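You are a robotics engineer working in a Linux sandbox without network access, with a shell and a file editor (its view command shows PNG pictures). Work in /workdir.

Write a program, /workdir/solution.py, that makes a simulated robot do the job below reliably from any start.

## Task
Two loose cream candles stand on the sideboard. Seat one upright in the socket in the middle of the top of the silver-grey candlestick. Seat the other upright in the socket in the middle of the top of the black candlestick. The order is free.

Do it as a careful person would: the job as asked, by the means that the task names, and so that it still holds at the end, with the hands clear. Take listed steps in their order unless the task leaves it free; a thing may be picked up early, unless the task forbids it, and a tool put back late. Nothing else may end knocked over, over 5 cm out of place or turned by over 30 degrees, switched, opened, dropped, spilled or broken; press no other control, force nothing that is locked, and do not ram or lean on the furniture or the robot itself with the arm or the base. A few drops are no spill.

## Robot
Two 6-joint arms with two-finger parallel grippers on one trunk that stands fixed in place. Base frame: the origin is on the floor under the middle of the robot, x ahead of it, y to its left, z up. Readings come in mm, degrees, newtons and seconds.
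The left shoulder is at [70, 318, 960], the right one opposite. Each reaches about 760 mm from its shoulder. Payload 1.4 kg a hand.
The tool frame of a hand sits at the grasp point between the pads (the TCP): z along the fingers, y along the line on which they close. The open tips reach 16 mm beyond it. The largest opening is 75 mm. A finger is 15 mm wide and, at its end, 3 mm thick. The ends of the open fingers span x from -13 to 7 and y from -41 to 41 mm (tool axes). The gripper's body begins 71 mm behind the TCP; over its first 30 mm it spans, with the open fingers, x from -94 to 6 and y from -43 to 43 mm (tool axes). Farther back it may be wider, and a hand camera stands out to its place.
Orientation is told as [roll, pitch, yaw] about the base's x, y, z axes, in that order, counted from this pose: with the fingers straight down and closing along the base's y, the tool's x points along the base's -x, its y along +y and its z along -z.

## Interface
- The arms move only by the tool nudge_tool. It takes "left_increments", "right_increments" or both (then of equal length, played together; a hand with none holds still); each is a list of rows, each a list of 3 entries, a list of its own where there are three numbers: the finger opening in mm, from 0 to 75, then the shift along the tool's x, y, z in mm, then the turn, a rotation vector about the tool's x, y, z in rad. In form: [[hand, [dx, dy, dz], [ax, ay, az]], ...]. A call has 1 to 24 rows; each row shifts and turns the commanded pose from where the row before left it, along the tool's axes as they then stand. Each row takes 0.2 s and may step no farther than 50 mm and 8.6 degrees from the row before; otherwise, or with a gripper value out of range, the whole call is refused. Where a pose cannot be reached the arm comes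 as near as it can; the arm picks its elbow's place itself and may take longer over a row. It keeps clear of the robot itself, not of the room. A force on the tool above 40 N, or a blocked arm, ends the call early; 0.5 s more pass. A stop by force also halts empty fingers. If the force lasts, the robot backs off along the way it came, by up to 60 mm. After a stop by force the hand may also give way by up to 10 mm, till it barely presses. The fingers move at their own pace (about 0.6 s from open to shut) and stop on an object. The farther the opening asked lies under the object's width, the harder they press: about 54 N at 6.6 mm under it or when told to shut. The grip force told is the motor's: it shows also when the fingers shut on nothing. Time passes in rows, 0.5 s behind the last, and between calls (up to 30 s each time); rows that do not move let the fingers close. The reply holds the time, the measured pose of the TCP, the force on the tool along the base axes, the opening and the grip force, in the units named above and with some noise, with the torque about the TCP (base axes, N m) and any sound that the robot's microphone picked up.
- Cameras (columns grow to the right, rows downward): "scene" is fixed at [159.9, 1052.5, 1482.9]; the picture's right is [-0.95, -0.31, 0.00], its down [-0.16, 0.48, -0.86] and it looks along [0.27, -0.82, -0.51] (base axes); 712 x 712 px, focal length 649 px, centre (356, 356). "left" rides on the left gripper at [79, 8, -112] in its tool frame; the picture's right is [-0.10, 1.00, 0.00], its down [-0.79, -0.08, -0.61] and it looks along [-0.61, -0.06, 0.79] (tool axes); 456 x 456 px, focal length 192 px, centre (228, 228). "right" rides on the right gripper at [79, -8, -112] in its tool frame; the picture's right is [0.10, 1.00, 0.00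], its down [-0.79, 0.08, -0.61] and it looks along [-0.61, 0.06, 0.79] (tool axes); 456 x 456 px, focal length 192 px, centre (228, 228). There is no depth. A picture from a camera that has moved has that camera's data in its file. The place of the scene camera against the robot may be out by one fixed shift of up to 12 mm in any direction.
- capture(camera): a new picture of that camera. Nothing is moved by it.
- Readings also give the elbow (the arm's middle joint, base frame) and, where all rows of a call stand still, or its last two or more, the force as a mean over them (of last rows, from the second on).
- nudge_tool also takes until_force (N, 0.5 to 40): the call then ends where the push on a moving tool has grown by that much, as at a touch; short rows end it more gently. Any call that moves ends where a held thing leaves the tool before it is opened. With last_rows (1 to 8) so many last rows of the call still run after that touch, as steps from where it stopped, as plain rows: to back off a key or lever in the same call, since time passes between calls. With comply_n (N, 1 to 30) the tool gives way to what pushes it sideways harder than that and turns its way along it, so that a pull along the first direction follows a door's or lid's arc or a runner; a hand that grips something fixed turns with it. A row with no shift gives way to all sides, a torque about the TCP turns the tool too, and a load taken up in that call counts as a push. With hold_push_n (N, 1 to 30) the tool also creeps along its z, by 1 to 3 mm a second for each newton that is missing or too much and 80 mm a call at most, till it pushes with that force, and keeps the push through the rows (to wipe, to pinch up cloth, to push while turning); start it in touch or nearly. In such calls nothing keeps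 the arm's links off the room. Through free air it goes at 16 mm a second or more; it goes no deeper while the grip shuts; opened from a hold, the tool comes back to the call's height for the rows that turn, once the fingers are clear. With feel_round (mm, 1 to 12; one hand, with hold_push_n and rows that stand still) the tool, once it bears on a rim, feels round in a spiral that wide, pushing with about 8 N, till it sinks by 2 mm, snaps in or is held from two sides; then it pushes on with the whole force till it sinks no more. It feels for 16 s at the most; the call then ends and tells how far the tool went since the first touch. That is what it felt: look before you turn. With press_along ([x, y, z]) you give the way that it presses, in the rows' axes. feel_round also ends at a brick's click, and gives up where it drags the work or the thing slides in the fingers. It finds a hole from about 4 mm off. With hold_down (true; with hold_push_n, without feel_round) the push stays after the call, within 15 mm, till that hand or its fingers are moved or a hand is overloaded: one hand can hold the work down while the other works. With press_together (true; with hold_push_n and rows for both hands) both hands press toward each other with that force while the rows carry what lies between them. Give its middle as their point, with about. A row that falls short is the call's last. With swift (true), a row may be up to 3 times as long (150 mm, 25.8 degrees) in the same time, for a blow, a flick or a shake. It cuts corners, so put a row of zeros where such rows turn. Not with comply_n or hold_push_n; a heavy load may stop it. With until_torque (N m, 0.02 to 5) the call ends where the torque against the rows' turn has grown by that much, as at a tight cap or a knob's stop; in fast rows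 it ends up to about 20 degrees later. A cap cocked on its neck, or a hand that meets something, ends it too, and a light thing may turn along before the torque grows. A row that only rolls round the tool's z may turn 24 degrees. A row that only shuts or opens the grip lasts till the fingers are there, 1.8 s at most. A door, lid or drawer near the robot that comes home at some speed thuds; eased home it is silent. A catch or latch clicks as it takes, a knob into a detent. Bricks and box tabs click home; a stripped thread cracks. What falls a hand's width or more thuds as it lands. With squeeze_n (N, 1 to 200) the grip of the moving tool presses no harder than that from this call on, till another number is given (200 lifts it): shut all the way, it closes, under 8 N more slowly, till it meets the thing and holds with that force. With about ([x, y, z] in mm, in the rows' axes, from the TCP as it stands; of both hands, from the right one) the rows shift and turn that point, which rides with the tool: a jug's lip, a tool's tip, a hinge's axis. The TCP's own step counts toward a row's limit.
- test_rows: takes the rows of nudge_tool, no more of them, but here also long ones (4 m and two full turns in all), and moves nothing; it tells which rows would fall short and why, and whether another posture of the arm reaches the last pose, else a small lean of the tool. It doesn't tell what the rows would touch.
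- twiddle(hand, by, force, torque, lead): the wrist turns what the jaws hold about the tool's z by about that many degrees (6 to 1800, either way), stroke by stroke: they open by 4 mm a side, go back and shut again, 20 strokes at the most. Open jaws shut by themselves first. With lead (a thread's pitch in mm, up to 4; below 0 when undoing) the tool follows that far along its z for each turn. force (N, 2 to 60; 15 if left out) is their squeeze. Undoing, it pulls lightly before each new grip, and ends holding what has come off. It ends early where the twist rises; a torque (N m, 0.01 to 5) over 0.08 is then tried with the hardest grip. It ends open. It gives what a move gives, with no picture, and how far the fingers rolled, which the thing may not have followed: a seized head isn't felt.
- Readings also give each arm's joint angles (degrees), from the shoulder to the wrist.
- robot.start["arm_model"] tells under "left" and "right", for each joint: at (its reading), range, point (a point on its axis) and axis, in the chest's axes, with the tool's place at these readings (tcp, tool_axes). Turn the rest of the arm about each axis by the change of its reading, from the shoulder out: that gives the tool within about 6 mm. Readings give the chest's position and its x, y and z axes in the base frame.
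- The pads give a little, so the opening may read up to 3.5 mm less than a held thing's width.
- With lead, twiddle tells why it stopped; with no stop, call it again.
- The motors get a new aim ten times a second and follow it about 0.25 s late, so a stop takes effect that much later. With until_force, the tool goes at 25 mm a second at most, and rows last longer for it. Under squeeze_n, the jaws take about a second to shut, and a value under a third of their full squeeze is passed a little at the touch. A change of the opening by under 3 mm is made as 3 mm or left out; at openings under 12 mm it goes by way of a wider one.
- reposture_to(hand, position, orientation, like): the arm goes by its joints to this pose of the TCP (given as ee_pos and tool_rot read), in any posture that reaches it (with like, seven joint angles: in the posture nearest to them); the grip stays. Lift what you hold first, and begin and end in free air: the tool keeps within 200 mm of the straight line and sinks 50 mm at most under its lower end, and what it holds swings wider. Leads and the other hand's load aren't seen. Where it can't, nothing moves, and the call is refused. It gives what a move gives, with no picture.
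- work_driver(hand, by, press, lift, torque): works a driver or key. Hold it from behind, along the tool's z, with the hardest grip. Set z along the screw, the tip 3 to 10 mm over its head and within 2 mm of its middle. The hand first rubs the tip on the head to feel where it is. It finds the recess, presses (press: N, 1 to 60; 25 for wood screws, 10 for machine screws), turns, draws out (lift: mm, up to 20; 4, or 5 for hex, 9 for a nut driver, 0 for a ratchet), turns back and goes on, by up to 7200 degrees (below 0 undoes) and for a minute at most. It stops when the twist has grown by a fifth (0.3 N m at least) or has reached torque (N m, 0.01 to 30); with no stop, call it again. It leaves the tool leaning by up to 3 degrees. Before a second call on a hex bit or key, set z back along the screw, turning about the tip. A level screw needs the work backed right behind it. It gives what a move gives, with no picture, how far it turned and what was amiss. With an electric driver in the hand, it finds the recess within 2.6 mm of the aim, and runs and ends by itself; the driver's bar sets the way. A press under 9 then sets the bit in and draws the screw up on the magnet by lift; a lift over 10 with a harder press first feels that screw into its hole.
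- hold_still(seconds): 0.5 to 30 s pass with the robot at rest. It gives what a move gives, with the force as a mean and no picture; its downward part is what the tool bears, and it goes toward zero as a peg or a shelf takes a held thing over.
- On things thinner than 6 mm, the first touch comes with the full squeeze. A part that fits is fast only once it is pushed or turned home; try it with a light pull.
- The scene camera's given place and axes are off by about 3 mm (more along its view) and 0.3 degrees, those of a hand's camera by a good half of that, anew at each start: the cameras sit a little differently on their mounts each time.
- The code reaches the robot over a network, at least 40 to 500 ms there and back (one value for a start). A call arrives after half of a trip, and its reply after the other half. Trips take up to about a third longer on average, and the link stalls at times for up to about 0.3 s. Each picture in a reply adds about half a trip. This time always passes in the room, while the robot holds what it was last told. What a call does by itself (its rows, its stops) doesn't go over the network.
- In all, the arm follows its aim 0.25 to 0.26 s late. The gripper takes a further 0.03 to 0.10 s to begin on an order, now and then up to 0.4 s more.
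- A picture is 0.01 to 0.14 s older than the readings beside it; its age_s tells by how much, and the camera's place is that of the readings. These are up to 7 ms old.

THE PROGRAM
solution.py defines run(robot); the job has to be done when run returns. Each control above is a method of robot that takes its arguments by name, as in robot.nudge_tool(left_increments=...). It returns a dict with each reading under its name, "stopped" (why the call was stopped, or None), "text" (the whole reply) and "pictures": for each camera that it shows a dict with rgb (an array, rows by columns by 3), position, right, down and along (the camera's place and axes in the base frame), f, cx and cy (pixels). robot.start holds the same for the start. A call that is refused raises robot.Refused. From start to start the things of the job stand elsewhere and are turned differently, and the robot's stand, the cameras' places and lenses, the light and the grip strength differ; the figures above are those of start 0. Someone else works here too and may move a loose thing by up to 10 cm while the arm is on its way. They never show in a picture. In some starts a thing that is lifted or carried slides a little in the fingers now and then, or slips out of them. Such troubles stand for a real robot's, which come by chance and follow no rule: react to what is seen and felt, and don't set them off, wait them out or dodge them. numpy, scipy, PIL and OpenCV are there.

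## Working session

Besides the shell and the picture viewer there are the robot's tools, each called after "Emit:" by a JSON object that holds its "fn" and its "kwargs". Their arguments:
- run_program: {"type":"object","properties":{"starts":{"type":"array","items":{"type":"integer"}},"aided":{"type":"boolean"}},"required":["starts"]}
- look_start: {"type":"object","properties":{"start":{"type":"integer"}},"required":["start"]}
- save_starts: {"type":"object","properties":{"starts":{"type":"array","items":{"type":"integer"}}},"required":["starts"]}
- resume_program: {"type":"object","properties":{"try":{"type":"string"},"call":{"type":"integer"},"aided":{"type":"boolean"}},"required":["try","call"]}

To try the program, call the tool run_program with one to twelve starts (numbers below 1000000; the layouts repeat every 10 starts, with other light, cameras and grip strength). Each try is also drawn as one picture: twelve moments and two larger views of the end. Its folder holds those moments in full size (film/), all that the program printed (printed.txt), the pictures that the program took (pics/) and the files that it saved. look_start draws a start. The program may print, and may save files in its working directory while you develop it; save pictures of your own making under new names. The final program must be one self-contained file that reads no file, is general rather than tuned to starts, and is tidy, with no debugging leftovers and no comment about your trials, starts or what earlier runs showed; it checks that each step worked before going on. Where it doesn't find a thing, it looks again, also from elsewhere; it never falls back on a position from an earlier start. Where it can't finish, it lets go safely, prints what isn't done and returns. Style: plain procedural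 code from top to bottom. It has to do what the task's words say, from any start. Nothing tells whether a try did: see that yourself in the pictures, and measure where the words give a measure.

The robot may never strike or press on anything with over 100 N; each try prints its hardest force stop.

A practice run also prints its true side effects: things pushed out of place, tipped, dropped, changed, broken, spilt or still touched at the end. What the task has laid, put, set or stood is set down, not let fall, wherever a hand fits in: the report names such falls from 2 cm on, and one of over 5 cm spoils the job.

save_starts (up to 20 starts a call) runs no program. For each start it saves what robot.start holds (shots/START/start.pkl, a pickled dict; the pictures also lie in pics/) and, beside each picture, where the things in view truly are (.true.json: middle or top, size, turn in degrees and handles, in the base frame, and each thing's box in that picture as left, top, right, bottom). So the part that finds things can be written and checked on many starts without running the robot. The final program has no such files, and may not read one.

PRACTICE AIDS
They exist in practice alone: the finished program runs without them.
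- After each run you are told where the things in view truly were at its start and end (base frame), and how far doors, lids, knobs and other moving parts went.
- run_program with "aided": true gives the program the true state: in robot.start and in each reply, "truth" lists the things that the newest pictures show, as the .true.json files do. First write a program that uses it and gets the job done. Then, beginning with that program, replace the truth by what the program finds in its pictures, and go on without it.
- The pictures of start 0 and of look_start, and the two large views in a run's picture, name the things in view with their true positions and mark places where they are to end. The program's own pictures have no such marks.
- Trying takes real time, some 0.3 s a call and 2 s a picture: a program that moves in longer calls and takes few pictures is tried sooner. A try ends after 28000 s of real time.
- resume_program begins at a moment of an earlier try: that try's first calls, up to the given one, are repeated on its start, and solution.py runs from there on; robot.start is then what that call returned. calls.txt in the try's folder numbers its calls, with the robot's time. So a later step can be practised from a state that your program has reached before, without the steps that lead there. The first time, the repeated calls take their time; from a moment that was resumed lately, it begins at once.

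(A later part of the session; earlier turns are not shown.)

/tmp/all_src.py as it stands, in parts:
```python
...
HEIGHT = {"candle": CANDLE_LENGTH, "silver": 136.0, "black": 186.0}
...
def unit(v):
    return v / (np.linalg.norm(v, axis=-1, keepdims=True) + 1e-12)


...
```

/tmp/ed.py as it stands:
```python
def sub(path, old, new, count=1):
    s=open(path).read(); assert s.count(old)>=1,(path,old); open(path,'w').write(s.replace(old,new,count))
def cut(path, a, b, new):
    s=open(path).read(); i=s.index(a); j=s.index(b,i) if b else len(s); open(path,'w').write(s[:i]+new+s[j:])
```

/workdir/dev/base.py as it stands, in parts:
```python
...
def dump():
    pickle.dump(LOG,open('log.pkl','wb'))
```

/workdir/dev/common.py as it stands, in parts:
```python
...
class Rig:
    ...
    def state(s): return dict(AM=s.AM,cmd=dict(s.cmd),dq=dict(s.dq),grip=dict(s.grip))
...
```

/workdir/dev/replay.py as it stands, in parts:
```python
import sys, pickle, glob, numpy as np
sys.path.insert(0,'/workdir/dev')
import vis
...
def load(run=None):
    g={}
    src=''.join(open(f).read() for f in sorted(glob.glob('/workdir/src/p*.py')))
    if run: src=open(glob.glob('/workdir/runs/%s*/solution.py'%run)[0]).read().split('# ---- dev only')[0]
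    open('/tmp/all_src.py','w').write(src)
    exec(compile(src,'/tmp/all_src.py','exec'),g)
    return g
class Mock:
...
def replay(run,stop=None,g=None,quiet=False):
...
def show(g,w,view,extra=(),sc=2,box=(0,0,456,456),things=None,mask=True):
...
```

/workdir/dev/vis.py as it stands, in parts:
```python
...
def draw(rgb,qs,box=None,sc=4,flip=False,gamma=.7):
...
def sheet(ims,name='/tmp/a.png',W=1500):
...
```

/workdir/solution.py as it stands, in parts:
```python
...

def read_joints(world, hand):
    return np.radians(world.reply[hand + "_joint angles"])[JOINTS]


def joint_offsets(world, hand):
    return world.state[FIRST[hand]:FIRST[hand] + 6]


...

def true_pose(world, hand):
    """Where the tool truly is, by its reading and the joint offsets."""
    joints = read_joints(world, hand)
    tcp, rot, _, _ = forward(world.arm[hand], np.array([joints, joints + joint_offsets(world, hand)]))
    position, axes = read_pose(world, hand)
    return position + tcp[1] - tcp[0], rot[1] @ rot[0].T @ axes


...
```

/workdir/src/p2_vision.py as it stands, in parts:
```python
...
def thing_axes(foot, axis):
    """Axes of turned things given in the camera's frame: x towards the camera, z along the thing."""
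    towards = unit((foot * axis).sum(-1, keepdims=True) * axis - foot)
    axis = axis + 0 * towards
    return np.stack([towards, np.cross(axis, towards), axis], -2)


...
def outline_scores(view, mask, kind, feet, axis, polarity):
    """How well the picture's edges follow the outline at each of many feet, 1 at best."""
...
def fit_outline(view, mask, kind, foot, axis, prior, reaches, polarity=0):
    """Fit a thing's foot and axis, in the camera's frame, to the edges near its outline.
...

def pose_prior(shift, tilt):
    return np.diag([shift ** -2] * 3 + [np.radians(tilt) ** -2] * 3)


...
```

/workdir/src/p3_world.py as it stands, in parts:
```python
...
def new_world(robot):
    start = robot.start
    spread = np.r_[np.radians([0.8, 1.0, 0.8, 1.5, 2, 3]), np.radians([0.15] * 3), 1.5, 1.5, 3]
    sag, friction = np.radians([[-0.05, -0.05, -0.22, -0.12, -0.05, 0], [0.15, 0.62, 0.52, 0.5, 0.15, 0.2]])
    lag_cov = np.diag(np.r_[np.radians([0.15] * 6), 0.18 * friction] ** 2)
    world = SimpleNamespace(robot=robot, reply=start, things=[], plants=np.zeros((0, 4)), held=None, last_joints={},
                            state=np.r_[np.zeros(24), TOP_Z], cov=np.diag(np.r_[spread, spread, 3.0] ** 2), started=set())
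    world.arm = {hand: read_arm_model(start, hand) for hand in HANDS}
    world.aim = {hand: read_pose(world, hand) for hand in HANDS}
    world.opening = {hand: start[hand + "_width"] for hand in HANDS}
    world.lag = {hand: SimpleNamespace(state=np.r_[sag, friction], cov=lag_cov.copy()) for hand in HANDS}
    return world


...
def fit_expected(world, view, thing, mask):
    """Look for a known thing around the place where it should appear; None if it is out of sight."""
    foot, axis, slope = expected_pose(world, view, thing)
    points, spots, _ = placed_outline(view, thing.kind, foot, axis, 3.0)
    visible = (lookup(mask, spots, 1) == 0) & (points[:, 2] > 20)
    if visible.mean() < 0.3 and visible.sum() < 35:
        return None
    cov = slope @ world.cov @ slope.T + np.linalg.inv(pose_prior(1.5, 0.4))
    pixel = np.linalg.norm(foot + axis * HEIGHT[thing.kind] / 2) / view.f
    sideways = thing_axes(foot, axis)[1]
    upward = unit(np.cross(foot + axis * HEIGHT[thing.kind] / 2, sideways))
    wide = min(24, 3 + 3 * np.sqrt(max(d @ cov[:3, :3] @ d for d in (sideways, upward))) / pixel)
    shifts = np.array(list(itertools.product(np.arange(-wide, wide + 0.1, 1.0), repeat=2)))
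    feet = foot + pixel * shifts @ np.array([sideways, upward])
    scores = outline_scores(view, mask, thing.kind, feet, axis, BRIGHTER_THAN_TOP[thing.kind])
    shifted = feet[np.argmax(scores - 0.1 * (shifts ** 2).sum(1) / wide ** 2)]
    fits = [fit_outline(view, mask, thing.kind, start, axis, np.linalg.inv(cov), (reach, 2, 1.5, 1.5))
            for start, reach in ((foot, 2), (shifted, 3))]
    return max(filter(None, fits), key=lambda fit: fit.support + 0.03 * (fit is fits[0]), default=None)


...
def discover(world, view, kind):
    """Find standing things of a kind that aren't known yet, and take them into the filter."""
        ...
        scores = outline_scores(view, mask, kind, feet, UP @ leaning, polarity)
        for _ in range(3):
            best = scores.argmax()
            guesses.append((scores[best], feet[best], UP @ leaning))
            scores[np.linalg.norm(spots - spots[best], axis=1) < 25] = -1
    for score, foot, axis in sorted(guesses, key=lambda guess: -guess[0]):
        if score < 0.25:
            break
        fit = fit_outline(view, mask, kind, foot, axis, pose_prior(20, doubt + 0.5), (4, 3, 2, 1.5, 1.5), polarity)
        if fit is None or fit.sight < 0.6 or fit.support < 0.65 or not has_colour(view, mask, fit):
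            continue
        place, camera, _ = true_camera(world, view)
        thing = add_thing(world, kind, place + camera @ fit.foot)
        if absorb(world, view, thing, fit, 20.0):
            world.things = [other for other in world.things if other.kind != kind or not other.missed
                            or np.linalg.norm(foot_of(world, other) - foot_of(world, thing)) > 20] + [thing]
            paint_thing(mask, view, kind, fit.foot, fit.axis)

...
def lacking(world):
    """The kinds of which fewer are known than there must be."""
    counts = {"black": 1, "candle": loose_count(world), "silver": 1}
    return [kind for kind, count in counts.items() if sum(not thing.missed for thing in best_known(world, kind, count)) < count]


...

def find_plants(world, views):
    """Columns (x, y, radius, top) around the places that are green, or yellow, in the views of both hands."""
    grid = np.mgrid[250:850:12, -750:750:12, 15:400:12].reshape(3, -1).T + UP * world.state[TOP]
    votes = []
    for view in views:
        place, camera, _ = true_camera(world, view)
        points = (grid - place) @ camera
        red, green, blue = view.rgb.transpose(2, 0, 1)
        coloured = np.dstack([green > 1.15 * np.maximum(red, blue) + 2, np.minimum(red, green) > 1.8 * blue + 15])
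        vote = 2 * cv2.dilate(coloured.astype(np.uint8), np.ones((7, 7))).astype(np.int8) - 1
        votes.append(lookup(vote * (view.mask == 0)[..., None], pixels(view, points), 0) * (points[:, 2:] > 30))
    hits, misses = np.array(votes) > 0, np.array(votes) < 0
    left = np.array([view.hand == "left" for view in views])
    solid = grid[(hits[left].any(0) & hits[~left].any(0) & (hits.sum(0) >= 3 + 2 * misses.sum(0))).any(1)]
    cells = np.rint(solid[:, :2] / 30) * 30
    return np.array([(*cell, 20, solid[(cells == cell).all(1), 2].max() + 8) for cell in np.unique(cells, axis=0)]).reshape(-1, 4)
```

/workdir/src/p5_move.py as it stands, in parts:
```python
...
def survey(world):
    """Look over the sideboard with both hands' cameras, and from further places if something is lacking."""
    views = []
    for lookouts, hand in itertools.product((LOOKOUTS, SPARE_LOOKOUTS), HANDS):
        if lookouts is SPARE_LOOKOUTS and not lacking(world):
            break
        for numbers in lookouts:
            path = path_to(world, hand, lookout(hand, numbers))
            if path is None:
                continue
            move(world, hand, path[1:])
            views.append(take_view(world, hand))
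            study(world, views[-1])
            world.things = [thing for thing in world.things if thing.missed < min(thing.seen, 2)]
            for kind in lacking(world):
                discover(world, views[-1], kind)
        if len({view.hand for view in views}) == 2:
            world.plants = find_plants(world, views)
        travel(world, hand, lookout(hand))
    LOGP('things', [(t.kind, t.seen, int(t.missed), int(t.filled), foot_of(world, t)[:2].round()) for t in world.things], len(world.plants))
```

```bash
cd /workdir; cat > /tmp/t10.py <<'E'
import sys; sys.path.insert(0,'/workdir/dev')
from replay import *
import glob
run='016_start87'
g={}
src=open('/workdir/runs/%s/solution.py'%run).read()
a,b=src.split('# ---- dev only')
exec(compile(a+open('/workdir/dev/e9.py').read(),'/tmp/x.py','exec'),g)
od=g['drive']
def drive(world,hand,P,R,free=True):
    m=g['_mock']
    if m.i+1 in (336,337,338,339,340,341,361,402,403,404,405,406):
        arm=world.arm[hand]; p,r=g['true_pose'](world,hand)
        j,miss=g['inverse'](arm,np.vstack([p,P]),np.concatenate([[r],R]))
        np.set_printoptions(precision=2)
        print(m.i+1,'lag',np.degrees(world.lag[hand].state),'off',np.degrees(g['joint_offsets'](world,hand)))
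        print('   j',np.degrees(j[[0,-1]]).ravel(),'miss',miss[[0,-1]],'read',np.degrees(g['read_joints'](world,hand)),'P',p,P[-1], 'aim',world.aim[hand][0])
    od(world,hand,P,R,free)
g['drive']=drive
replay(run,408,g,True)
E
python3 /tmp/t10.py
```

```text
Setback: the candle is not where it was
silver B+P+M+F+B+P+M+F+
Setback: the candle is not seen between the fingers
336 lag [ 0.04  0.09 -0.61  0.09  0.17  0.14  0.14  0.7   0.48  0.44  0.18  0.22] off [-1.27 -0.12  0.66  4.45 -0.28 -3.18]
   j [23.8  29.27 63.56 14.99 90.48 -0.31 23.84 32.27 56.94 22.03 90.6  -0.25] miss [0. 0.] read [25.1 29.4 62.9 10.5 90.8  2.9] P [ 620.4   -54.39 1122.78] [ 621.35  -53.89 1118.65] aim [ 623.65  -36.05 1138.44]
337 lag [ 0.04  0.09 -0.61  0.09  0.17  0.14  0.14  0.7   0.48  0.44  0.18  0.22] off [-1.27 -0.12  0.66  4.45 -0.28 -3.18]
   j [23.85 32.06 57.23 21.17 90.55 -0.27 23.83 35.77 49.77 28.2  90.59 -0.23] miss [0. 0.] read [25.1 32.2 56.5 16.8 90.8  2.9] P [ 622.15  -53.24 1121.6 ] [ 624.15  -52.68 1116.16] aim [ 626.81  -34.54 1136.07]
338 lag [ 0.04  0.09 -0.61  0.09  0.17  0.14  0.14  0.7   0.48  0.44  0.18  0.22] off [-1.27 -0.12  0.66  4.45 -0.28 -3.18]
   j [23.83 35.42 50.72 26.36 90.48 -0.28 23.83 39.94 41.4  34.9  90.57 -0.22] miss [0. 0.] read [25.1 35.4 50.2 21.8 90.8  2.9] P [ 626.26  -51.53 1119.01] [ 626.5   -51.66 1113.06] aim [ 629.99  -33.14 1132.79]
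339 lag [ 0.04  0.09 -0.61  0.09  0.17  0.14  0.14  0.7   0.48  0.44  0.18  0.22] off [-1.27 -0.12  0.66  4.45 -0.28 -3.18]
   j [23.84 39.65 42.36 33.43 90.5  -0.23 23.83 39.35 43.27 33.62 90.57 -0.22] miss [0. 0.] read [25.1 39.6 41.9 28.9 90.8  3. ] P [ 628.29  -50.49 1113.98] [ 626.5   -51.66 1109.56] aim [ 632.56  -31.99 1128.85]
340 lag [ 0.04  0.09 -0.61  0.09  0.17  0.14  0.14  0.7   0.48  0.44  0.18  0.22] off [-1.27 -0.12  0.66  4.45 -0.28 -3.18]
   j [23.92 39.11 43.39 33.14 90.58 -0.21 23.92 52.53 18.   52.66 90.58 -0.21] miss [0.   9.76] read [25.2 39.2 42.8 28.6 90.9  3. ] P [ 626.53  -50.52 1112.81] [ 626.53  -50.52 1143.1 ] aim [ 627.54  -34.4  1136.36]
Setback: the right hand did not get where it was sent (no stop)
341 lag [ 0.04  0.09 -0.61  0.09  0.17  0.14  0.14  0.7   0.48  0.44  0.18  0.22] off [-1.27 -0.12  0.66  4.45 -0.28 -3.18]
   j [23.91 46.16 22.94 43.29 90.46 -0.21 23.91 48.5  18.   51.34 90.46 -0.21] miss [ 0.   57.24] read [25.2 46.  22.8 38.5 90.7  3. ] P [ 630.21  -48.62 1154.27] [ 630.21  -48.62 1179.27] aim [ 632.6  -30.4 1174.3]
361 lag [-0.77 -2.96  1.89 -3.   -0.46 -0.09  0.15  0.68  0.48  0.42  0.18  0.21] off [-1.31 -0.35  0.54  4.4  -0.43 -3.29]
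   j [ -0.33 -22.69  85.65  77.63  82.5  -14.85  23.42  20.19  53.3   56.51  90.     0.  ] miss [0. 0.] read [  1.1 -22.3  85.   73.3  83.1 -11.5] P [ 288.7  -290.72 1155.81] [ 504.62 -107.29 1146.9 ] aim [ 303.75 -286.38 1159.66]
Setback: the right hand did not get where it was sent (no stop)
402 lag [-0.   -0.3  -0.77 -0.02 -0.21 -0.09  0.15  0.69  0.44  0.43  0.19  0.21] off [-1.37 -0.09  0.73  4.31 -0.5  -3.09]
   j [23.75 39.74 41.97 33.48 90.29 -0.14 23.83 39.06 43.9  33.02 90.51 -0.17] miss [0. 0.] read [25.2 39.8 41.4 29.1 90.9  3. ] P [ 628.84  -50.57 1115.72] [ 626.55  -51.36 1109.84] aim [ 631.09  -31.37 1135.27]
403 lag [-0.   -0.3  -0.77 -0.02 -0.21 -0.09  0.15  0.69  0.44  0.43  0.19  0.21] off [-1.37 -0.09  0.73  4.31 -0.5  -3.09]
   j [23.82 39.65 43.16 32.37 90.46 -0.11 23.82 52.24 18.   51.34 90.46 -0.11] miss [0.   6.87] read [25.2 39.6 42.6 28.  90.9  3. ] P [ 630.04  -49.7  1111.48] [ 630.04  -49.7  1143.4 ] aim [ 627.77  -33.07 1146.22]
Setback: the right hand did not get where it was sent (no stop)
404 lag [-0.   -0.3  -0.77 -0.02 -0.21 -0.09  0.15  0.69  0.44  0.43  0.19  0.21] off [-1.37 -0.09  0.73  4.31 -0.5  -3.09]
   j [23.67 46.35 20.66 42.16 90.26 -0.05 23.67 58.89 18.   60.35 90.26 -0.05] miss [ 0.   71.27] read [25.1 46.2 20.4 37.6 90.8  3. ] P [ 633.12  -49.45 1172.78] [ 633.12  -49.45 1197.78] aim [ 634.   -31.5 1193.6]
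Setback: the right hand did not get where it was sent (stopped in row 6 (right hand): the arm was blocked; the commanded pose is now the measured one)
405 lag [-0.   -0.3  -0.77 -0.02 -0.21 -0.09  0.15  0.69  0.44  0.43  0.19  0.21] off [-1.37 -0.09  0.73  4.31 -0.5  -3.09]
   j [23.66 43.79 35.   36.27 90.08 -0.05 23.66 57.26 18.   54.79 90.08 -0.05] miss [ 0.  13.7] read [25.1 43.8 34.4 31.9 90.6  3.1] P [ 637.32  -47.25 1115.56] [ 637.32  -47.25 1140.56] aim [ 640.3  -28.2 1135.6]
Setback: the right hand did not get where it was sent (no stop)
406 lag [-0.   -0.3  -0.77 -0.02 -0.21 -0.09  0.15  0.69  0.44  0.43  0.19  0.21] off [-1.37 -0.09  0.73  4.31 -0.5  -3.09]
   j [23.7  48.3  20.8  38.37 89.33 -0.   23.7  52.53 18.   51.71 89.33 -0.  ] miss [  0.   173.54] read [25.1 48.  20.9 33.6 89.9  3.1] P [ 645.57  -40.64 1165.04] [ 645.57  -40.64 1190.04] aim [ 645.8  -22.6 1186.2]
Setback: the right hand did not get where it was sent (stopped in row 5 (right hand): the force on the tool passed its limit at 40 N (the readings are from after the stop); the commanded pose is now the measured one)
```

```bash
cd /workdir; cat > /tmp/t11.py <<'E'
import sys; sys.path.insert(0,'/workdir/dev')
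from replay import *
run='016_start87'
g=load(run)
oa=g['absorb']
def absorb(world,view,thing,fit,limit=30.,slack=0.):
    r=oa(world,view,thing,fit,limit,slack)
    sd=np.sqrt(np.diag(world.cov))
    np.set_printoptions(precision=1)
    print(g['_mock'].i,view.hand,thing.kind,r,'sl',slack,'sur %.1f sup %.2f sight %.2f'%(fit.surprise,fit.support,fit.sight),g['foot_of'](world,thing),sd[thing.index:thing.index+2],np.degrees(g['joint_offsets'](world,view.hand)), np.degrees(sd[g['FIRST'][view.hand]:][:6]))
    return r
g['absorb']=absorb
ims=[]
os_=g['study']
def study(w,v):
    os_(w,v)
    if g['_mock'].i in (23,25,27): ims.append(show(g,w,v,sc=1))
g['study']=study
replay(run,34,g,True)
vis.sheet(ims)
E
python3 /tmp/t11.py; cat runs/016_start87/calls.txt | head -5; ls runs/016_start87
```

```text
5 left black True sl 0.0 sur 5.3 sup 0.78 sight 1.00 [697.9 -98.8 880.6] [16.8 20.3] [-0.   0.2  0.2  0.2 -0.4  1.1] [0.8 0.9 0.7 1.1 1.5 1.5]
5 left candle True sl 0.0 sur 4.2 sup 1.00 sight 1.00 [645.1 276.9 881.5] [ 7.2 16.9] [-0.   0.2  0.4 -0.  -0.5  1.1] [0.8 0.9 0.7 1.  1.4 1.5]
5 left silver True sl 0.0 sur 18.8 sup 0.87 sight 1.00 [679.7 372.1 881.9] [ 7.2 16.9] [-0.   0.3  0.5 -0.  -0.4  1.4] [0.8 0.9 0.7 1.  1.3 1.4]
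7 left black True sl 0.0 sur 10.8 sup 0.78 sight 1.00 [696.3 -75.1 882.1] [ 8.5 11.6] [ 0.1 -0.2  0.4  0.2  1.1  2.5] [0.8 0.7 0.7 0.7 0.7 0.7]
7 left candle True sl 0.0 sur 18.6 sup 1.00 sight 1.00 [627.5 290.9 879.4] [ 4.2 10.2] [ 0.4 -0.6  0.1  1.5  1.3  2.3] [0.8 0.6 0.6 0.6 0.7 0.7]
7 left silver True sl 0.0 sur 15.8 sup 0.92 sight 1.00 [665.8 382.7 879. ] [ 4.6 10.5] [ 0.4 -0.6 -0.   1.8  1.1  2.1] [0.8 0.5 0.6 0.6 0.6 0.6]
7 left candle True sl 0.0 sur 2.2 sup 1.00 sight 0.64 [557.8  16.9 879. ] [6.  8.3] [ 0.4 -0.6  0.   1.8  1.1  2.1] [0.8 0.5 0.6 0.6 0.6 0.6]
9 left black True sl 0.0 sur 14.1 sup 0.84 sight 0.81 [678.7 -65.1 879.2] [6.8 9.4] [ 0.2 -0.2  0.1  1.4  1.   2. ] [0.8 0.5 0.6 0.6 0.4 0.4]
9 left candle True sl 0.0 sur 6.6 sup 1.00 sight 1.00 [624.3 295.1 879.1] [3.4 8.3] [ 0.1 -0.3  0.3  1.3  0.9  1.8] [0.8 0.5 0.6 0.6 0.4 0.4]
9 left candle True sl 0.0 sur 3.7 sup 0.98 sight 1.00 [558.2  22.9 879.3] [5.3 7.3] [ 0.  -0.3  0.3  1.3  0.9  1.8] [0.8 0.5 0.6 0.6 0.4 0.4]
9 left silver True sl 0.0 sur 11.2 sup 0.92 sight 1.00 [664.9 388.5 879.5] [3.6 8.7] [-0.1 -0.5  0.4  1.3  0.8  1.8] [0.8 0.5 0.6 0.6 0.3 0.4]
11 left black True sl 0.0 sur 28.2 sup 0.88 sight 0.70 [668.7 -74.2 878.6] [6.2 8.6] [-0.4 -0.  -0.1  1.  -0.5  1. ] [0.8 0.5 0.6 0.5 0.2 0.3]
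11 left candle False sl 0.0 sur 83.9 sup 1.00 sight 1.00 [623.9 284.4 878.6] [3.3 7.8] [-0.4 -0.  -0.1  1.  -0.5  1. ] [0.8 0.5 0.6 0.5 0.2 0.3]
11 left candle True sl 5.0 sur 5.6 sup 1.00 sight 1.00 [627.3 285.5 878.7] [5.3 8.5] [-0.4  0.2  0.2  1.2 -0.4  1.1] [0.8 0.5 0.7 0.6 0.3 0.4]
11 left candle True sl 0.0 sur 8.8 sup 0.95 sight 1.00 [551.9  13.8 878.9] [5.  6.9] [-0.   0.1  0.5  1.3 -0.1  0.7] [0.8 0.5 0.6 0.6 0.3 0.4]
11 left silver True sl 0.0 sur 9.3 sup 0.91 sight 0.56 [667.  377.1 878.9] [3.4 8.3] [ 0.1  0.2  0.5  1.3 -0.   0.6] [0.8 0.5 0.6 0.6 0.2 0.4]
14 right black True sl 0.0 sur 4.5 sup 0.97 sight 0.62 [670.3 -68.  879.3] [4.8 6.9] [-0.3  0.7  0.6  1.6  2.2  0.6] [0.7 0.8 0.7 0.9 0.8 0.8]
14 right candle True sl 0.0 sur 6.4 sup 1.00 sight 1.00 [587.6   9.7 879.8] [4.7 6.5] [-0.3  0.8  0.8  1.4  2.2  0.5] [0.7 0.8 0.7 0.9 0.8 0.8]
16 right black False sl 0.0 sur 41.2 sup 0.99 sight 0.80 [669.2 -69.4 879.8] [4.6 6.6] [-0.3  0.8  0.8  1.4  2.2  0.5] [0.8 0.8 0.7 0.9 0.8 0.8]
16 right black True sl 5.0 sur 7.0 sup 0.99 sight 0.80 [664.2 -65.2 879.7] [5.6 7.5] [-1.   0.8  0.9  1.8  2.3  0.1] [0.8 0.8 0.7 0.9 0.8 0.8]
16 right candle False sl 0.0 sur 53.8 sup 0.95 sight 1.00 [550.6  17.  879.7] [3.8 5.1] [-1.   0.8  0.9  1.8  2.3  0.1] [0.8 0.8 0.7 0.9 0.8 0.8]
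16 right candle True sl 5.0 sur 10.9 sup 0.95 sight 1.00 [560.5  13.7 879.6] [5.4 6.6] [-0.3  1.1  1.3  2.   1.9 -0. ] [0.8 0.9 0.7 0.9 0.9 0.9]
16 right candle True sl 0.0 sur 0.9 sup 0.85 sight 1.00 [657.8 281.3 879.7] [ 8.8 10.6] [-0.3  0.9  1.3  2.   1.8  0.1] [0.8 0.8 0.7 0.9 0.9 0.9]
16 right silver True sl 0.0 sur 1.6 sup 0.87 sight 0.64 [703.3 357.6 879.4] [7.9 8.9] [-0.3  1.2  1.2  2.1  1.8  0.1] [0.8 0.8 0.7 0.9 0.8 0.8]
18 right black True sl 0.0 sur 13.3 sup 1.00 sight 0.98 [656.  -59.2 879.9] [4.1 5.9] [-1.1  1.7  1.5  1.4  1.4 -1.1] [0.6 0.8 0.7 0.8 0.5 0.5]
18 right candle True sl 0.0 sur 13.3 sup 0.90 sight 1.00 [567.8  14.8 879.6] [4.  5.2] [-1.3  1.9  1.4  1.2  0.9 -1.7] [0.6 0.7 0.7 0.8 0.4 0.5]
18 right candle True sl 0.0 sur 5.9 sup 0.89 sight 1.00 [656.1 277.8 879.3] [5.7 6.7] [-1.5  2.   1.2  1.2  0.6 -2. ] [0.6 0.7 0.7 0.8 0.4 0.4]
18 right silver True sl 0.0 sur 3.6 sup 0.86 sight 0.73 [703.4 362.8 878.9] [6.1 6.9] [-1.7  2.2  1.   1.4  0.4 -2.1] [0.6 0.7 0.7 0.8 0.4 0.4]
20 right black True sl 0.0 sur 7.6 sup 0.99 sight 0.98 [648.4 -60.  879.2] [3.6 5.5] [-2.   1.4  1.   2.  -0.5 -2.7] [0.5 0.6 0.6 0.6 0.2 0.3]
20 right candle True sl 0.0 sur 4.0 sup 0.91 sight 1.00 [564.8  12.6 879.2] [3.7 4.9] [-2.   1.4  1.   2.  -0.4 -2.7] [0.5 0.6 0.6 0.6 0.2 0.3]
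20 right candle True sl 0.0 sur 2.4 sup 0.83 sight 1.00 [649.3 274.8 879.2] [5.1 6. ] [-2.1  1.2  1.   2.2 -0.4 -2.7] [0.5 0.5 0.6 0.6 0.2 0.3]
20 right silver True sl 0.0 sur 1.6 sup 0.93 sight 0.49 [697.3 360.3 879.1] [5.6 6.4] [-2.1  1.1  1.   2.3 -0.4 -2.7] [0.5 0.5 0.6 0.6 0.2 0.3]
23 left candle False sl 0.0 sur 47.2 sup 0.88 sight 1.00 [648.8 273.9 879.1] [5.  5.9] [-0.2 -0.   0.4  1.6  0.   0.7] [0.5 0.5 0.6 0.6 0.3 0.4]
23 left candle True sl 5.0 sur 17.2 sup 0.88 sight 1.00 [630.6 287.9 879.3] [4.6 5.5] [ 0.2 -0.5 -0.   1.4  0.   1. ] [0.6 0.5 0.7 0.6 0.4 0.4]
23 left silver False sl 0.0 sur 35.1 sup 0.50 sight 1.00 [687.7 367.8 879.3] [5. 6.] [ 0.2 -0.5 -0.   1.4  0.   1. ] [0.6 0.5 0.7 0.6 0.4 0.4]
23 left silver True sl 5.0 sur 8.5 sup 0.50 sight 1.00 [683.4 378.2 879.4] [4.7 6.3] [ 0.7 -0.8 -0.4  1.4 -0.   0.8] [0.6 0.5 0.7 0.7 0.5 0.5]
25 left candle True sl 0.0 sur 20.5 sup 0.76 sight 1.00 [627.4 286.2 879.8] [3.5 5.2] [ 0.5 -0.4 -0.2  1.8  0.1  1.4] [0.6 0.5 0.7 0.7 0.5 0.3]
25 left silver False sl 0.0 sur 41.6 sup 0.55 sight 0.97 [675.4 378.9 879.8] [4.4 5.9] [ 0.5 -0.4 -0.2  1.8  0.1  1.4] [0.6 0.5 0.7 0.7 0.5 0.3]
25 left silver True sl 5.0 sur 2.7 sup 0.55 sight 0.97 [676.3 384.6 879.9] [4.1 6.4] [ 0.7 -0.5 -0.2  1.8  0.1  1.3] [0.6 0.5 0.7 0.7 0.6 0.4]
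27 left silver True sl 0.0 sur 25.9 sup 0.62 sight 0.75 [683.5 382.8 880.6] [3.5 6.4] [ 1.1  0.9 -0.8  0.6  0.5  1.2] [0.6 0.4 0.7 0.6 0.5 0.3]
Setback: the candle is not where it was
31 left black True sl 0.0 sur 14.4 sup 1.00 sight 0.79 [641.2 -49.6 880.2] [3.  4.7] [ 0.7  0.9 -0.2  0.7  0.6  1.4] [0.5 0.5 0.7 0.5 0.3 0.3]
31 left candle True sl 0.0 sur 5.2 sup 0.97 sight 1.00 [554.3  20.4 880.4] [2.8 4.1] [ 0.7  0.9 -0.1  0.6  0.7  1.3] [0.5 0.5 0.6 0.5 0.3 0.3]
31 left candle True sl 0.0 sur 1.0 sup 1.00 sight 1.00 [630.7 287.1 880.1] [2.9 4.4] [0.7 0.9 0.1 0.4 0.7 1.3] [0.5 0.5 0.6 0.5 0.3 0.3]
31 left silver True sl 0.0 sur 27.3 sup 0.88 sight 1.00 [676.7 379.7 879. ] [3.  4.7] [ 1.5  0.7  0.9 -0.4  1.2  1.9] [0.5 0.4 0.5 0.4 0.2 0.2]
33 left black True sl 0.0 sur 9.2 sup 0.96 sight 0.81 [639.7 -47.9 878.9] [2.9 4.5] [ 1.1  0.6  1.1 -0.3  1.3  1.9] [0.4 0.4 0.5 0.4 0.2 0.2]
33 left candle True sl 0.0 sur 6.3 sup 1.00 sight 1.00 [551.5  21.7 879.1] [2.5 3.9] [ 1.   0.5  1.1 -0.2  1.3  1.8] [0.4 0.4 0.5 0.4 0.2 0.2]
33 left candle True sl 0.0 sur 6.7 sup 1.00 sight 1.00 [625.  288.3 878.5] [2.4 4.3] [ 1.1  0.7  1.1 -0.3  1.3  1.7] [0.4 0.4 0.5 0.3 0.2 0.2]
33 left silver True sl 0.0 sur 6.8 sup 0.84 sight 1.00 [671.3 381.9 878.2] [2.6 4.6] [ 1.1  0.5  1.4 -0.5  1.4  1.7] [0.4 0.4 0.5 0.3 0.2 0.2]
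1 4.0 s nudge_tool
2 8.2 s nudge_tool
3 9.3 s nudge_tool
4 9.5 s capture
5 13.8 s nudge_tool
calls.txt
film
film.png
log.pkl
pics
printed.txt
solution.py
trace.txt
```

View /tmp/a.png

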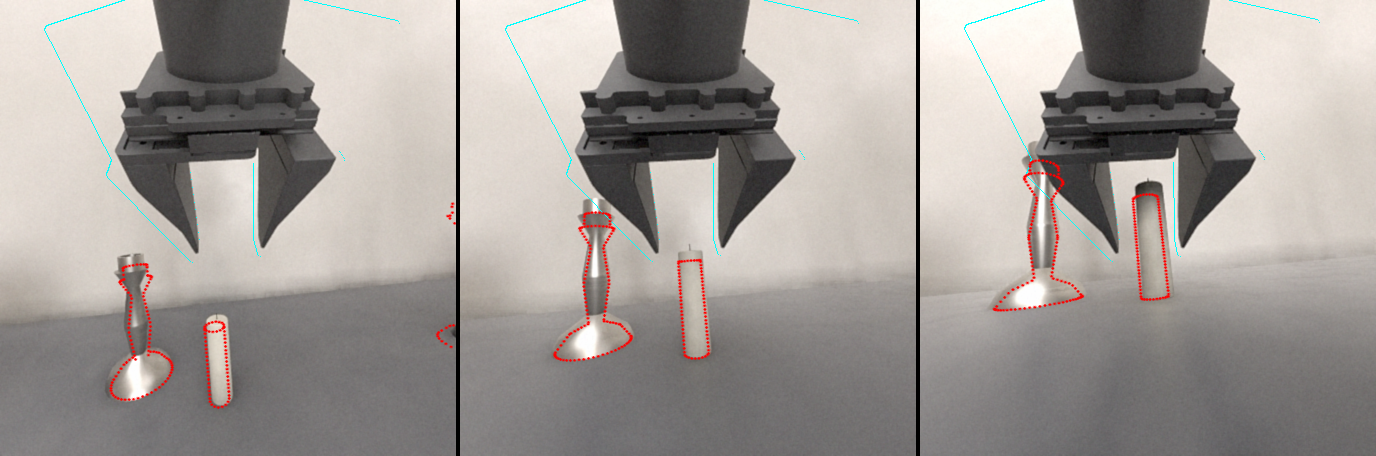

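```bash
cd /workdir; cat > dev/t_sv.py <<'E'
"""Offline: run perception over the logged views before the first grip."""
import sys, os, glob, pickle, time; sys.path.insert(0,'/workdir/dev')
from replay import *
from multiprocessing import Pool
L={0:[(441,383),(559,186),(561,437),(452,77)],1:[(500,86),(405,18),(399,141),(566,-164)],2:[(443,335),(458,177),(552,185),(455,79)],3:[(425,211),(391,-33),(498,293),(490,-46)],4:[(448,78),(442,133),(468,217),(437,-78)],5:[(414,108),(355,-163),(617,29),(536,-126)],6:[(420,189),(484,52),(512,270),(519,-62)],7:[(619,291),(549,28),(664,382),(635,-39)],8:[(360,42),(453,-223),(706,200),(535,-106)],9:[(504,58),(464,-31),(533,288),(545,-40)]}
def short(run):
    f='/tmp/sv/%s.pkl'%run
    if not os.path.exists(f):
        os.makedirs('/tmp/sv',exist_ok=True)
        log=pickle.load(open('/workdir/runs/%s/log.pkl'%run,'rb')); out=[]
        for e in log:
            if e[0]=='nudge_tool' and 'squeeze_n' in e[1]: break
            out.append(e)
        pickle.dump(out,open(f,'wb'))
    return pickle.load(open(f,'rb'))
def one(run,verbose=False,hook=None):
    g=load(); g['LOGP']=lambda *a:None
    log=short(run); m=Mock(log); w=g['new_world'](m); lay=L[int(run.split('start')[1])%10]
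    truth=lambda t:min([np.array(p) for p in {'candle':lay[:2],'silver':lay[2:3],'black':lay[3:]}[t.kind]],key=lambda p:np.linalg.norm(p-g['foot_of'](w,t)[:2]))
    st=dict(slack=0,miss=0,new=0,sur=[],sup=[])
    oa=g['absorb']; cur=[0]
    def absorb(world,view,thing,fit,limit=30.,slack=0.):
        r=oa(world,view,thing,fit,limit,slack)
        if r: st['slack']+=slack>0; st['new']+=thing.seen==1; st['sur'].append(fit.surprise); st['sup'].append(fit.support)
        if verbose:
            sd=np.sqrt(np.diag(world.cov))
            print(cur[0],view.hand,thing.kind,thing.seen,r,'sl',slack,'sur %.1f sup %.2f sight %.2f'%(fit.surprise,fit.support,fit.sight),g['foot_of'](world,thing)[:2]-truth(thing),sd[thing.index:thing.index+2],np.degrees(g['joint_offsets'](world,view.hand)))
        return r
    g['absorb']=absorb
    if hook: hook(g,w,cur)
    n=0; errs=None; t0=time.process_time()
    for i,(name,k,r) in enumerate(log):
        cur[0]=i+1
        if name=='nudge_tool': w.reply=r
        if name!='capture' or k['camera']=='scene': continue
        m.i=i; v=g['take_view'](w,k['camera']); n+=1
        if n<=8: g['take_stock'](w,v)
        else: g['study'](w,v)
        miss=[t.kind for t in w.things if t.in_place is False]; st['miss']+=len(miss)
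        if verbose and miss: print(i+1,'MISS',miss)
        if n==8: errs=[(t.kind[0],g['foot_of'](w,t)[:2]-truth(t),np.sqrt(np.diag(w.cov))[t.index:t.index+2]) for t in w.things]; lack=g['lacking'](w)
    if errs is None: return run,None
    return run,dict(err=max(np.linalg.norm(e) for _,e,_ in errs),ex=max(abs(e[0]) for _,e,_ in errs),z=max(np.abs(e/s).max() for _,e,s in errs),n=len(errs),lack=lack,slack=st['slack'],miss=st['miss'],new=st['new'],sur=np.mean(st['sur']),sup=np.mean(st['sup']),low=int(np.sum(np.array(st['sup'])<.75)),t=time.process_time()-t0,off=np.degrees(np.r_[w.state[:6],w.state[12:18]]))
if __name__=='__main__':
    if len(sys.argv)>1 and 'start' in sys.argv[1]: print(one(sys.argv[1],True)); sys.exit()
    seen={}
    for f in sorted(glob.glob('/workdir/runs/*/log.pkl')):
        r=f.split('/')[-2]
        if int(r[:3])>=8: seen[r.split('start')[1]]=r
    with Pool(2) as p: R=[x for x in p.map(one,sorted(seen.values()),1) if x[1]]
    for r,d in R:
        if d['z']>3 or d['slack']>1 or d['miss'] or d['new']!=4 or d['lack']: print(r,' '.join('%s %s'%(k,round(v,2) if isinstance(v,float) else v) for k,v in d.items() if k!='off'))
    print(len(R),{k:round(float(np.mean([d[k] for _,d in R])),2) for k in('err','ex','z','slack','miss','new','sur','sup','low','t')})
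    o=np.array([d['off'] for _,d in R]).reshape(-1,6); np.set_printoptions(precision=2); print('offset mean',o.mean(0),'sd',o.std(0),'max',np.abs(o).max(0))
E
python3 - <<'E'
exec(open('/tmp/ed.py').read())
p='/workdir/src/p5_move.py'
sub(p,'''            study(world, views[-1])
            world.things = [thing for thing in world.things if thing.missed < min(thing.seen, 2)]
            for kind in lacking(world):
                discover(world, views[-1], kind)
''','''            take_stock(world, views[-1])
''')
p='/workdir/src/p3_world.py'
sub(p,'''def find_plants(''','''def take_stock(world, view):
    """Study a view, forget the things that are gone and look for those that are lacking."""
    study(world, view)
    world.things = [thing for thing in world.things if thing.missed < min(thing.seen, 2)]
    for kind in lacking(world):
        discover(world, view, kind)


def find_plants(''')
E
sed -i "s#open('/tmp/all_src.py','w').write(src)#open('/tmp/all_src.py','w').write(src)#" dev/replay.py
export OMP_NUM_THREADS=1 OPENBLAS_NUM_THREADS=1; time python3 dev/t_sv.py
```

```text
008_start48 err 7.74 ex 7.41 z 4.21 n 4 lack [] slack 0 miss 0 new 4 sur 5.62 sup 0.96 low 0 t 2.76
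010_start43 err 8.26 ex 2.45 z 3.22 n 4 lack [] slack 0 miss 0 new 4 sur 4.02 sup 0.94 low 0 t 2.78
010_start44 err 13.1 ex 9.0 z 4.56 n 4 lack [] slack 0 miss 0 new 4 sur 4.33 sup 0.92 low 3 t 2.64
011_start49 err 8.86 ex 7.62 z 3.06 n 4 lack [] slack 0 miss 0 new 4 sur 4.51 sup 0.93 low 1 t 2.63
012_start41 err 9.07 ex 7.98 z 4.5 n 4 lack [] slack 0 miss 0 new 4 sur 4.83 sup 0.92 low 2 t 2.79
012_start42 err 15.74 ex 15.54 z 6.73 n 4 lack [] slack 0 miss 0 new 4 sur 4.05 sup 0.92 low 0 t 2.97
012_start45 err 6.88 ex 6.13 z 3.4 n 4 lack [] slack 0 miss 0 new 4 sur 4.93 sup 0.93 low 0 t 2.93
012_start47 err 13.94 ex 11.75 z 5.45 n 4 lack [] slack 0 miss 0 new 4 sur 5.91 sup 0.93 low 0 t 2.82
013_start61 err 9.33 ex 8.86 z 5.01 n 4 lack [] slack 0 miss 0 new 4 sur 5.57 sup 0.94 low 1 t 2.93
013_start62 err 16.14 ex 16.14 z 7.22 n 4 lack [] slack 0 miss 0 new 4 sur 3.48 sup 0.94 low 0 t 2.82
013_start64 err 14.76 ex 8.92 z 5.49 n 4 lack [] slack 0 miss 0 new 4 sur 4.2 sup 0.93 low 0 t 2.4
014_start67 err 11.27 ex 10.9 z 5.07 n 4 lack [] slack 0 miss 0 new 4 sur 4.87 sup 0.93 low 2 t 2.99
014_start68 err 5.95 ex 5.56 z 3.17 n 4 lack [] slack 0 miss 0 new 4 sur 6.22 sup 0.94 low 1 t 2.73
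014_start71 err 10.08 ex 9.99 z 5.7 n 4 lack [] slack 1 miss 0 new 4 sur 6.08 sup 0.89 low 5 t 2.87
014_start72 err 15.32 ex 15.26 z 6.76 n 4 lack [] slack 0 miss 0 new 4 sur 4.12 sup 0.94 low 0 t 2.57
014_start73 err 9.6 ex 3.41 z 3.78 n 4 lack [] slack 0 miss 0 new 4 sur 4.24 sup 0.93 low 1 t 2.83
014_start77 err 9.49 ex 8.22 z 3.82 n 4 lack [] slack 0 miss 0 new 4 sur 4.49 sup 0.95 low 0 t 2.73
016_start82 err 13.56 ex 13.46 z 5.91 n 4 lack [] slack 0 miss 0 new 4 sur 3.82 sup 0.94 low 1 t 2.65
016_start85 err 5.91 ex 5.63 z 3.13 n 4 lack [] slack 0 miss 0 new 4 sur 3.97 sup 0.95 low 0 t 2.82
016_start87 err 39.76 ex 33.29 z 6.0 n 4 lack [] slack 9 miss 4 new 7 sur 8.07 sup 0.9 low 5 t 4.41
016_start98 err 8.47 ex 5.97 z 3.42 n 4 lack [] slack 0 miss 0 new 4 sur 5.97 sup 0.96 low 0 t 2.69
31 {'err': 10.35, 'ex': 8.44, 'z': 4.01, 'slack': 0.32, 'miss': 0.13, 'new': 4.1, 'sur': 4.96, 'sup': 0.94, 'low': 0.84, 't': 2.83}
offset mean [-0.02  0.13  0.04  1.01  0.37 -0.72] sd [0.95 0.33 0.54 1.8  1.78 2.51] max [2.1  1.03 1.54 3.73 3.6  5.17]
real	0m46.635s
user	1m25.278s
sys	0m4.294s
```

```bash
cd /workdir; export OMP_NUM_THREADS=1; python3 dev/t_sv.py 016_start82 | tail -22; cat > /tmp/t12.py <<'E'
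import sys; sys.path.insert(0,'/workdir/dev')
from t_sv import *
ims=[]
def hook(g,w,cur):
    oa=g['absorb']
    def absorb(world,view,thing,fit,*a,**k):
        r=oa(world,view,thing,fit,*a,**k)
        if thing.kind==sys.argv[2] and len(ims)<10:
            p,s,n=g['placed_outline'](view,fit.kind,fit.foot,fit.axis,3.0,True)
            ims.append(vis.draw(view.rgb,[s],None,4,flip=True))
        return r
    g['absorb']=absorb
one(sys.argv[1],False,hook)
vis.sheet(ims)
E
python3 /tmp/t12.py 016_start87 black
```

```text
15 right silver 5 True sl 0.0 sur 1.2 sup 0.74 sight 0.45 [12.7 -2.9] [2.4 4.3] [-0.1 -0.2 -0.2 -1.4 -0.1 -1. ]
17 right black 6 True sl 0.0 sur 4.8 sup 1.00 sight 1.00 [11.8 -2.1] [2.3 3.1] [-0.6  0.  -0.  -1.6 -0.7 -1.4]
17 right candle 5 True sl 0.0 sur 2.5 sup 1.00 sight 1.00 [13.6 -1.1] [2.5 2.9] [-0.7  0.1 -0.1 -1.5 -0.7 -1.5]
17 right candle 6 True sl 0.0 sur 3.7 sup 0.91 sight 1.00 [12.5 -2.5] [2.1 3. ] [-0.8  0.1 -0.1 -1.5 -0.8 -1.6]
19 right black 7 True sl 0.0 sur 5.3 sup 0.97 sight 1.00 [10.9 -3.3] [2.1 2.9] [-0.5 -0.   0.1 -1.7 -0.6 -1.3]
19 right candle 7 True sl 0.0 sur 1.5 sup 0.80 sight 0.41 [12.3 -3. ] [2.1 2.9] [-0.5 -0.   0.1 -1.7 -0.6 -1.2]
19 right silver 6 True sl 0.0 sur 5.3 sup 0.80 sight 0.30 [12.2 -3.3] [2.1 3.4] [-0.5 -0.2  0.2 -1.7 -0.6 -1.2]
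21 right black 8 True sl 0.0 sur 2.5 sup 0.92 sight 0.89 [10.7 -3.2] [2.  2.8] [-0.5 -0.3  0.2 -1.7 -0.9 -1.4]
21 right candle 6 True sl 0.0 sur 1.0 sup 0.96 sight 1.00 [13.4 -1.8] [2.4 2.7] [-0.5 -0.4  0.2 -1.7 -0.8 -1.4]
21 right candle 8 True sl 0.0 sur 2.4 sup 1.00 sight 1.00 [12.  -3.1] [2.  2.8] [-0.5 -0.3  0.2 -1.7 -0.8 -1.4]
21 right silver 7 True sl 0.0 sur 1.5 sup 0.87 sight 0.55 [12.3 -3.2] [2.1 3.3] [-0.6 -0.3  0.1 -1.7 -0.8 -1.4]
24 left black 9 True sl 0.0 sur 0.7 sup 0.91 sight 0.51 [10.9 -3.5] [1.9 2.7] [ 0.3  0.  -0.9 -2.5 -0.8 -2.8]
24 left candle 7 True sl 0.0 sur 4.1 sup 1.00 sight 1.00 [14.9 -2.3] [2.  2.5] [ 0.3  0.  -0.8 -2.6 -0.9 -2.8]
24 left candle 9 True sl 0.0 sur 3.2 sup 1.00 sight 1.00 [13.4 -3.8] [1.7 2.6] [ 0.3  0.1 -0.9 -2.6 -0.9 -2.8]
24 left silver 8 True sl 0.0 sur 8.4 sup 0.89 sight 1.00 [13.4 -3.9] [1.7 3.1] [ 0.3  0.1 -0.9 -2.5 -0.8 -2.8]
26 left candle 8 True sl 0.0 sur 15.4 sup 0.94 sight 1.00 [16.3 -2.6] [1.9 2.5] [-0.1  0.1 -0.8 -2.7 -1.1 -3.1]
26 left candle 10 True sl 0.0 sur 11.9 sup 0.96 sight 1.00 [14.7 -4.5] [1.6 2.6] [-0.1  0.3 -1.1 -2.6 -1.1 -3.1]
26 left silver 9 True sl 0.0 sur 6.4 sup 0.93 sight 1.00 [14.4 -4.6] [1.6 3. ] [-0.2  0.3 -1.2 -2.5 -1.1 -3.1]
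28 left candle 9 True sl 0.0 sur 1.5 sup 0.93 sight 1.00 [16.9 -2.5] [1.8 2.5] [-0.2  0.4 -1.  -2.6 -1.1 -3.1]
28 left candle 11 True sl 0.0 sur 3.1 sup 0.97 sight 0.64 [14.8 -4.5] [1.5 2.5] [-0.1  0.4 -1.  -2.6 -1.1 -3.1]
28 left silver 10 True sl 0.0 sur 5.8 sup 0.85 sight 0.87 [15.  -5.2] [1.5 3. ] [-0.1  0.4 -1.  -2.7 -1.  -3. ]
('016_start82', {'err': np.float64(13.564685579797434), 'ex': np.float64(13.456937660978781), 'z': np.float64(5.906351700198539), 'n': 4, 'lack': [], 'slack': 0, 'miss': 0, 'new': 4, 'sur': np.float64(3.8161013328941884), 'sup': np.float64(0.9406763995514095), 'low': 1, 't': 2.640841102, 'off': array([-0.1,  0.4, -1. , -2.7, -1. , -3. , -0.8, -0.3,  0.2, -1.8, -0.8, -1.4])})
```

View /tmp/a.png

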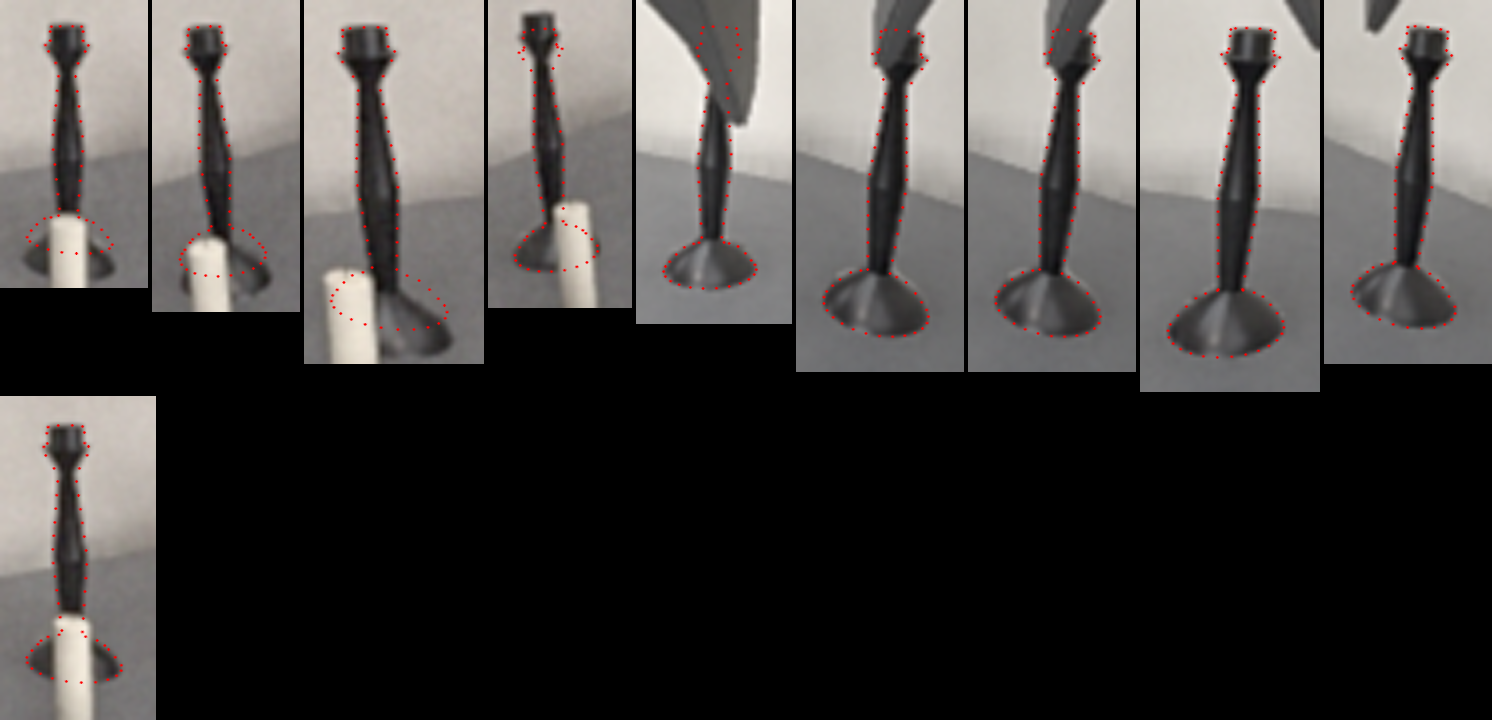

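```bash
cd /workdir; export OMP_NUM_THREADS=1 OPENBLAS_NUM_THREADS=1; python3 - <<'E'
exec(open('/tmp/ed.py').read())
p='/workdir/src/p2_vision.py'
sub(p,'''def pose_prior(''','''def try_other_distances(view, mask, fit, prior):
    """A fit may have caught only one end of its thing: try it nearer and farther, and keep the better one."""
    half = fit.axis * HEIGHT[fit.kind] / 2
    middle = fit.foot + half
    upward = unit(np.cross(middle, thing_axes(fit.foot, fit.axis)[1])) * np.linalg.norm(half)
    grid = np.mgrid[-0.18:0.181:0.012, -0.18:0.181:0.012].reshape(2, -1).T
    feet = (middle + grid[:, :1] * upward) * (1 + grid[:, 1:]) - half
    scores = outline_scores(view, mask, fit.kind, feet, fit.axis, 0)
    other = fit_outline(view, mask, fit.kind, feet[scores.argmax()], fit.axis, prior, (2, 1.5, 1.5))
    return other if other is not None and other.support > fit.support + 0.02 else fit


def pose_prior(''')
p='/workdir/src/p3_world.py'
sub(p,'''    return max(filter(None, fits), key=lambda fit: fit.support + 0.03 * (fit is fits[0]), default=None)
''','''    fit = max(filter(None, fits), key=lambda fit: fit.support + 0.03 * (fit is fits[0]), default=None)
    if fit is not None and fit.sight > 0.5 and fit.support < 0.95:
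        return try_other_distances(view, mask, fit, np.linalg.inv(cov))
    return fit
''')
sub(p,'''        fit = fit_outline(view, mask, kind, foot, axis, pose_prior(20, doubt + 0.5), (4, 3, 2, 1.5, 1.5), polarity)
''','''        prior = pose_prior(20, doubt + 0.5)
        fit = fit_outline(view, mask, kind, foot, axis, prior, (4, 3, 2, 1.5, 1.5), polarity)
        fit = fit and try_other_distances(view, mask, fit, prior)
''')
sub(p,"np.radians([0.8, 1.0, 0.8, 1.5, 2, 3])","np.radians([1.0, 0.8, 0.8, 2.2, 2, 3])")
E
sed -i "s/if d\['z'\]>3 or/if d['z']>8 or d['err']>17 or/" dev/t_sv.py
time python3 dev/t_sv.py; python3 /tmp/t12.py 016_start87 black
```

```text
014_start71 err 9.65 ex 9.61 z 5.53 n 4 lack [] slack 3 miss 0 new 4 sur 6.5 sup 0.9 low 2 t 3.08
31 {'err': 10.02, 'ex': 8.01, 'z': 4.09, 'slack': 0.26, 'miss': 0.0, 'new': 4.0, 'sur': 4.91, 'sup': 0.94, 'low': 0.55, 't': 2.96}
offset mean [-0.01  0.11 -0.03  1.12  0.37 -0.72] sd [1.01 0.31 0.48 1.88 1.79 2.5 ] max [2.21 0.75 1.07 4.3  3.61 5.39]
real	0m47.918s
user	1m28.781s
sys	0m3.951s
```

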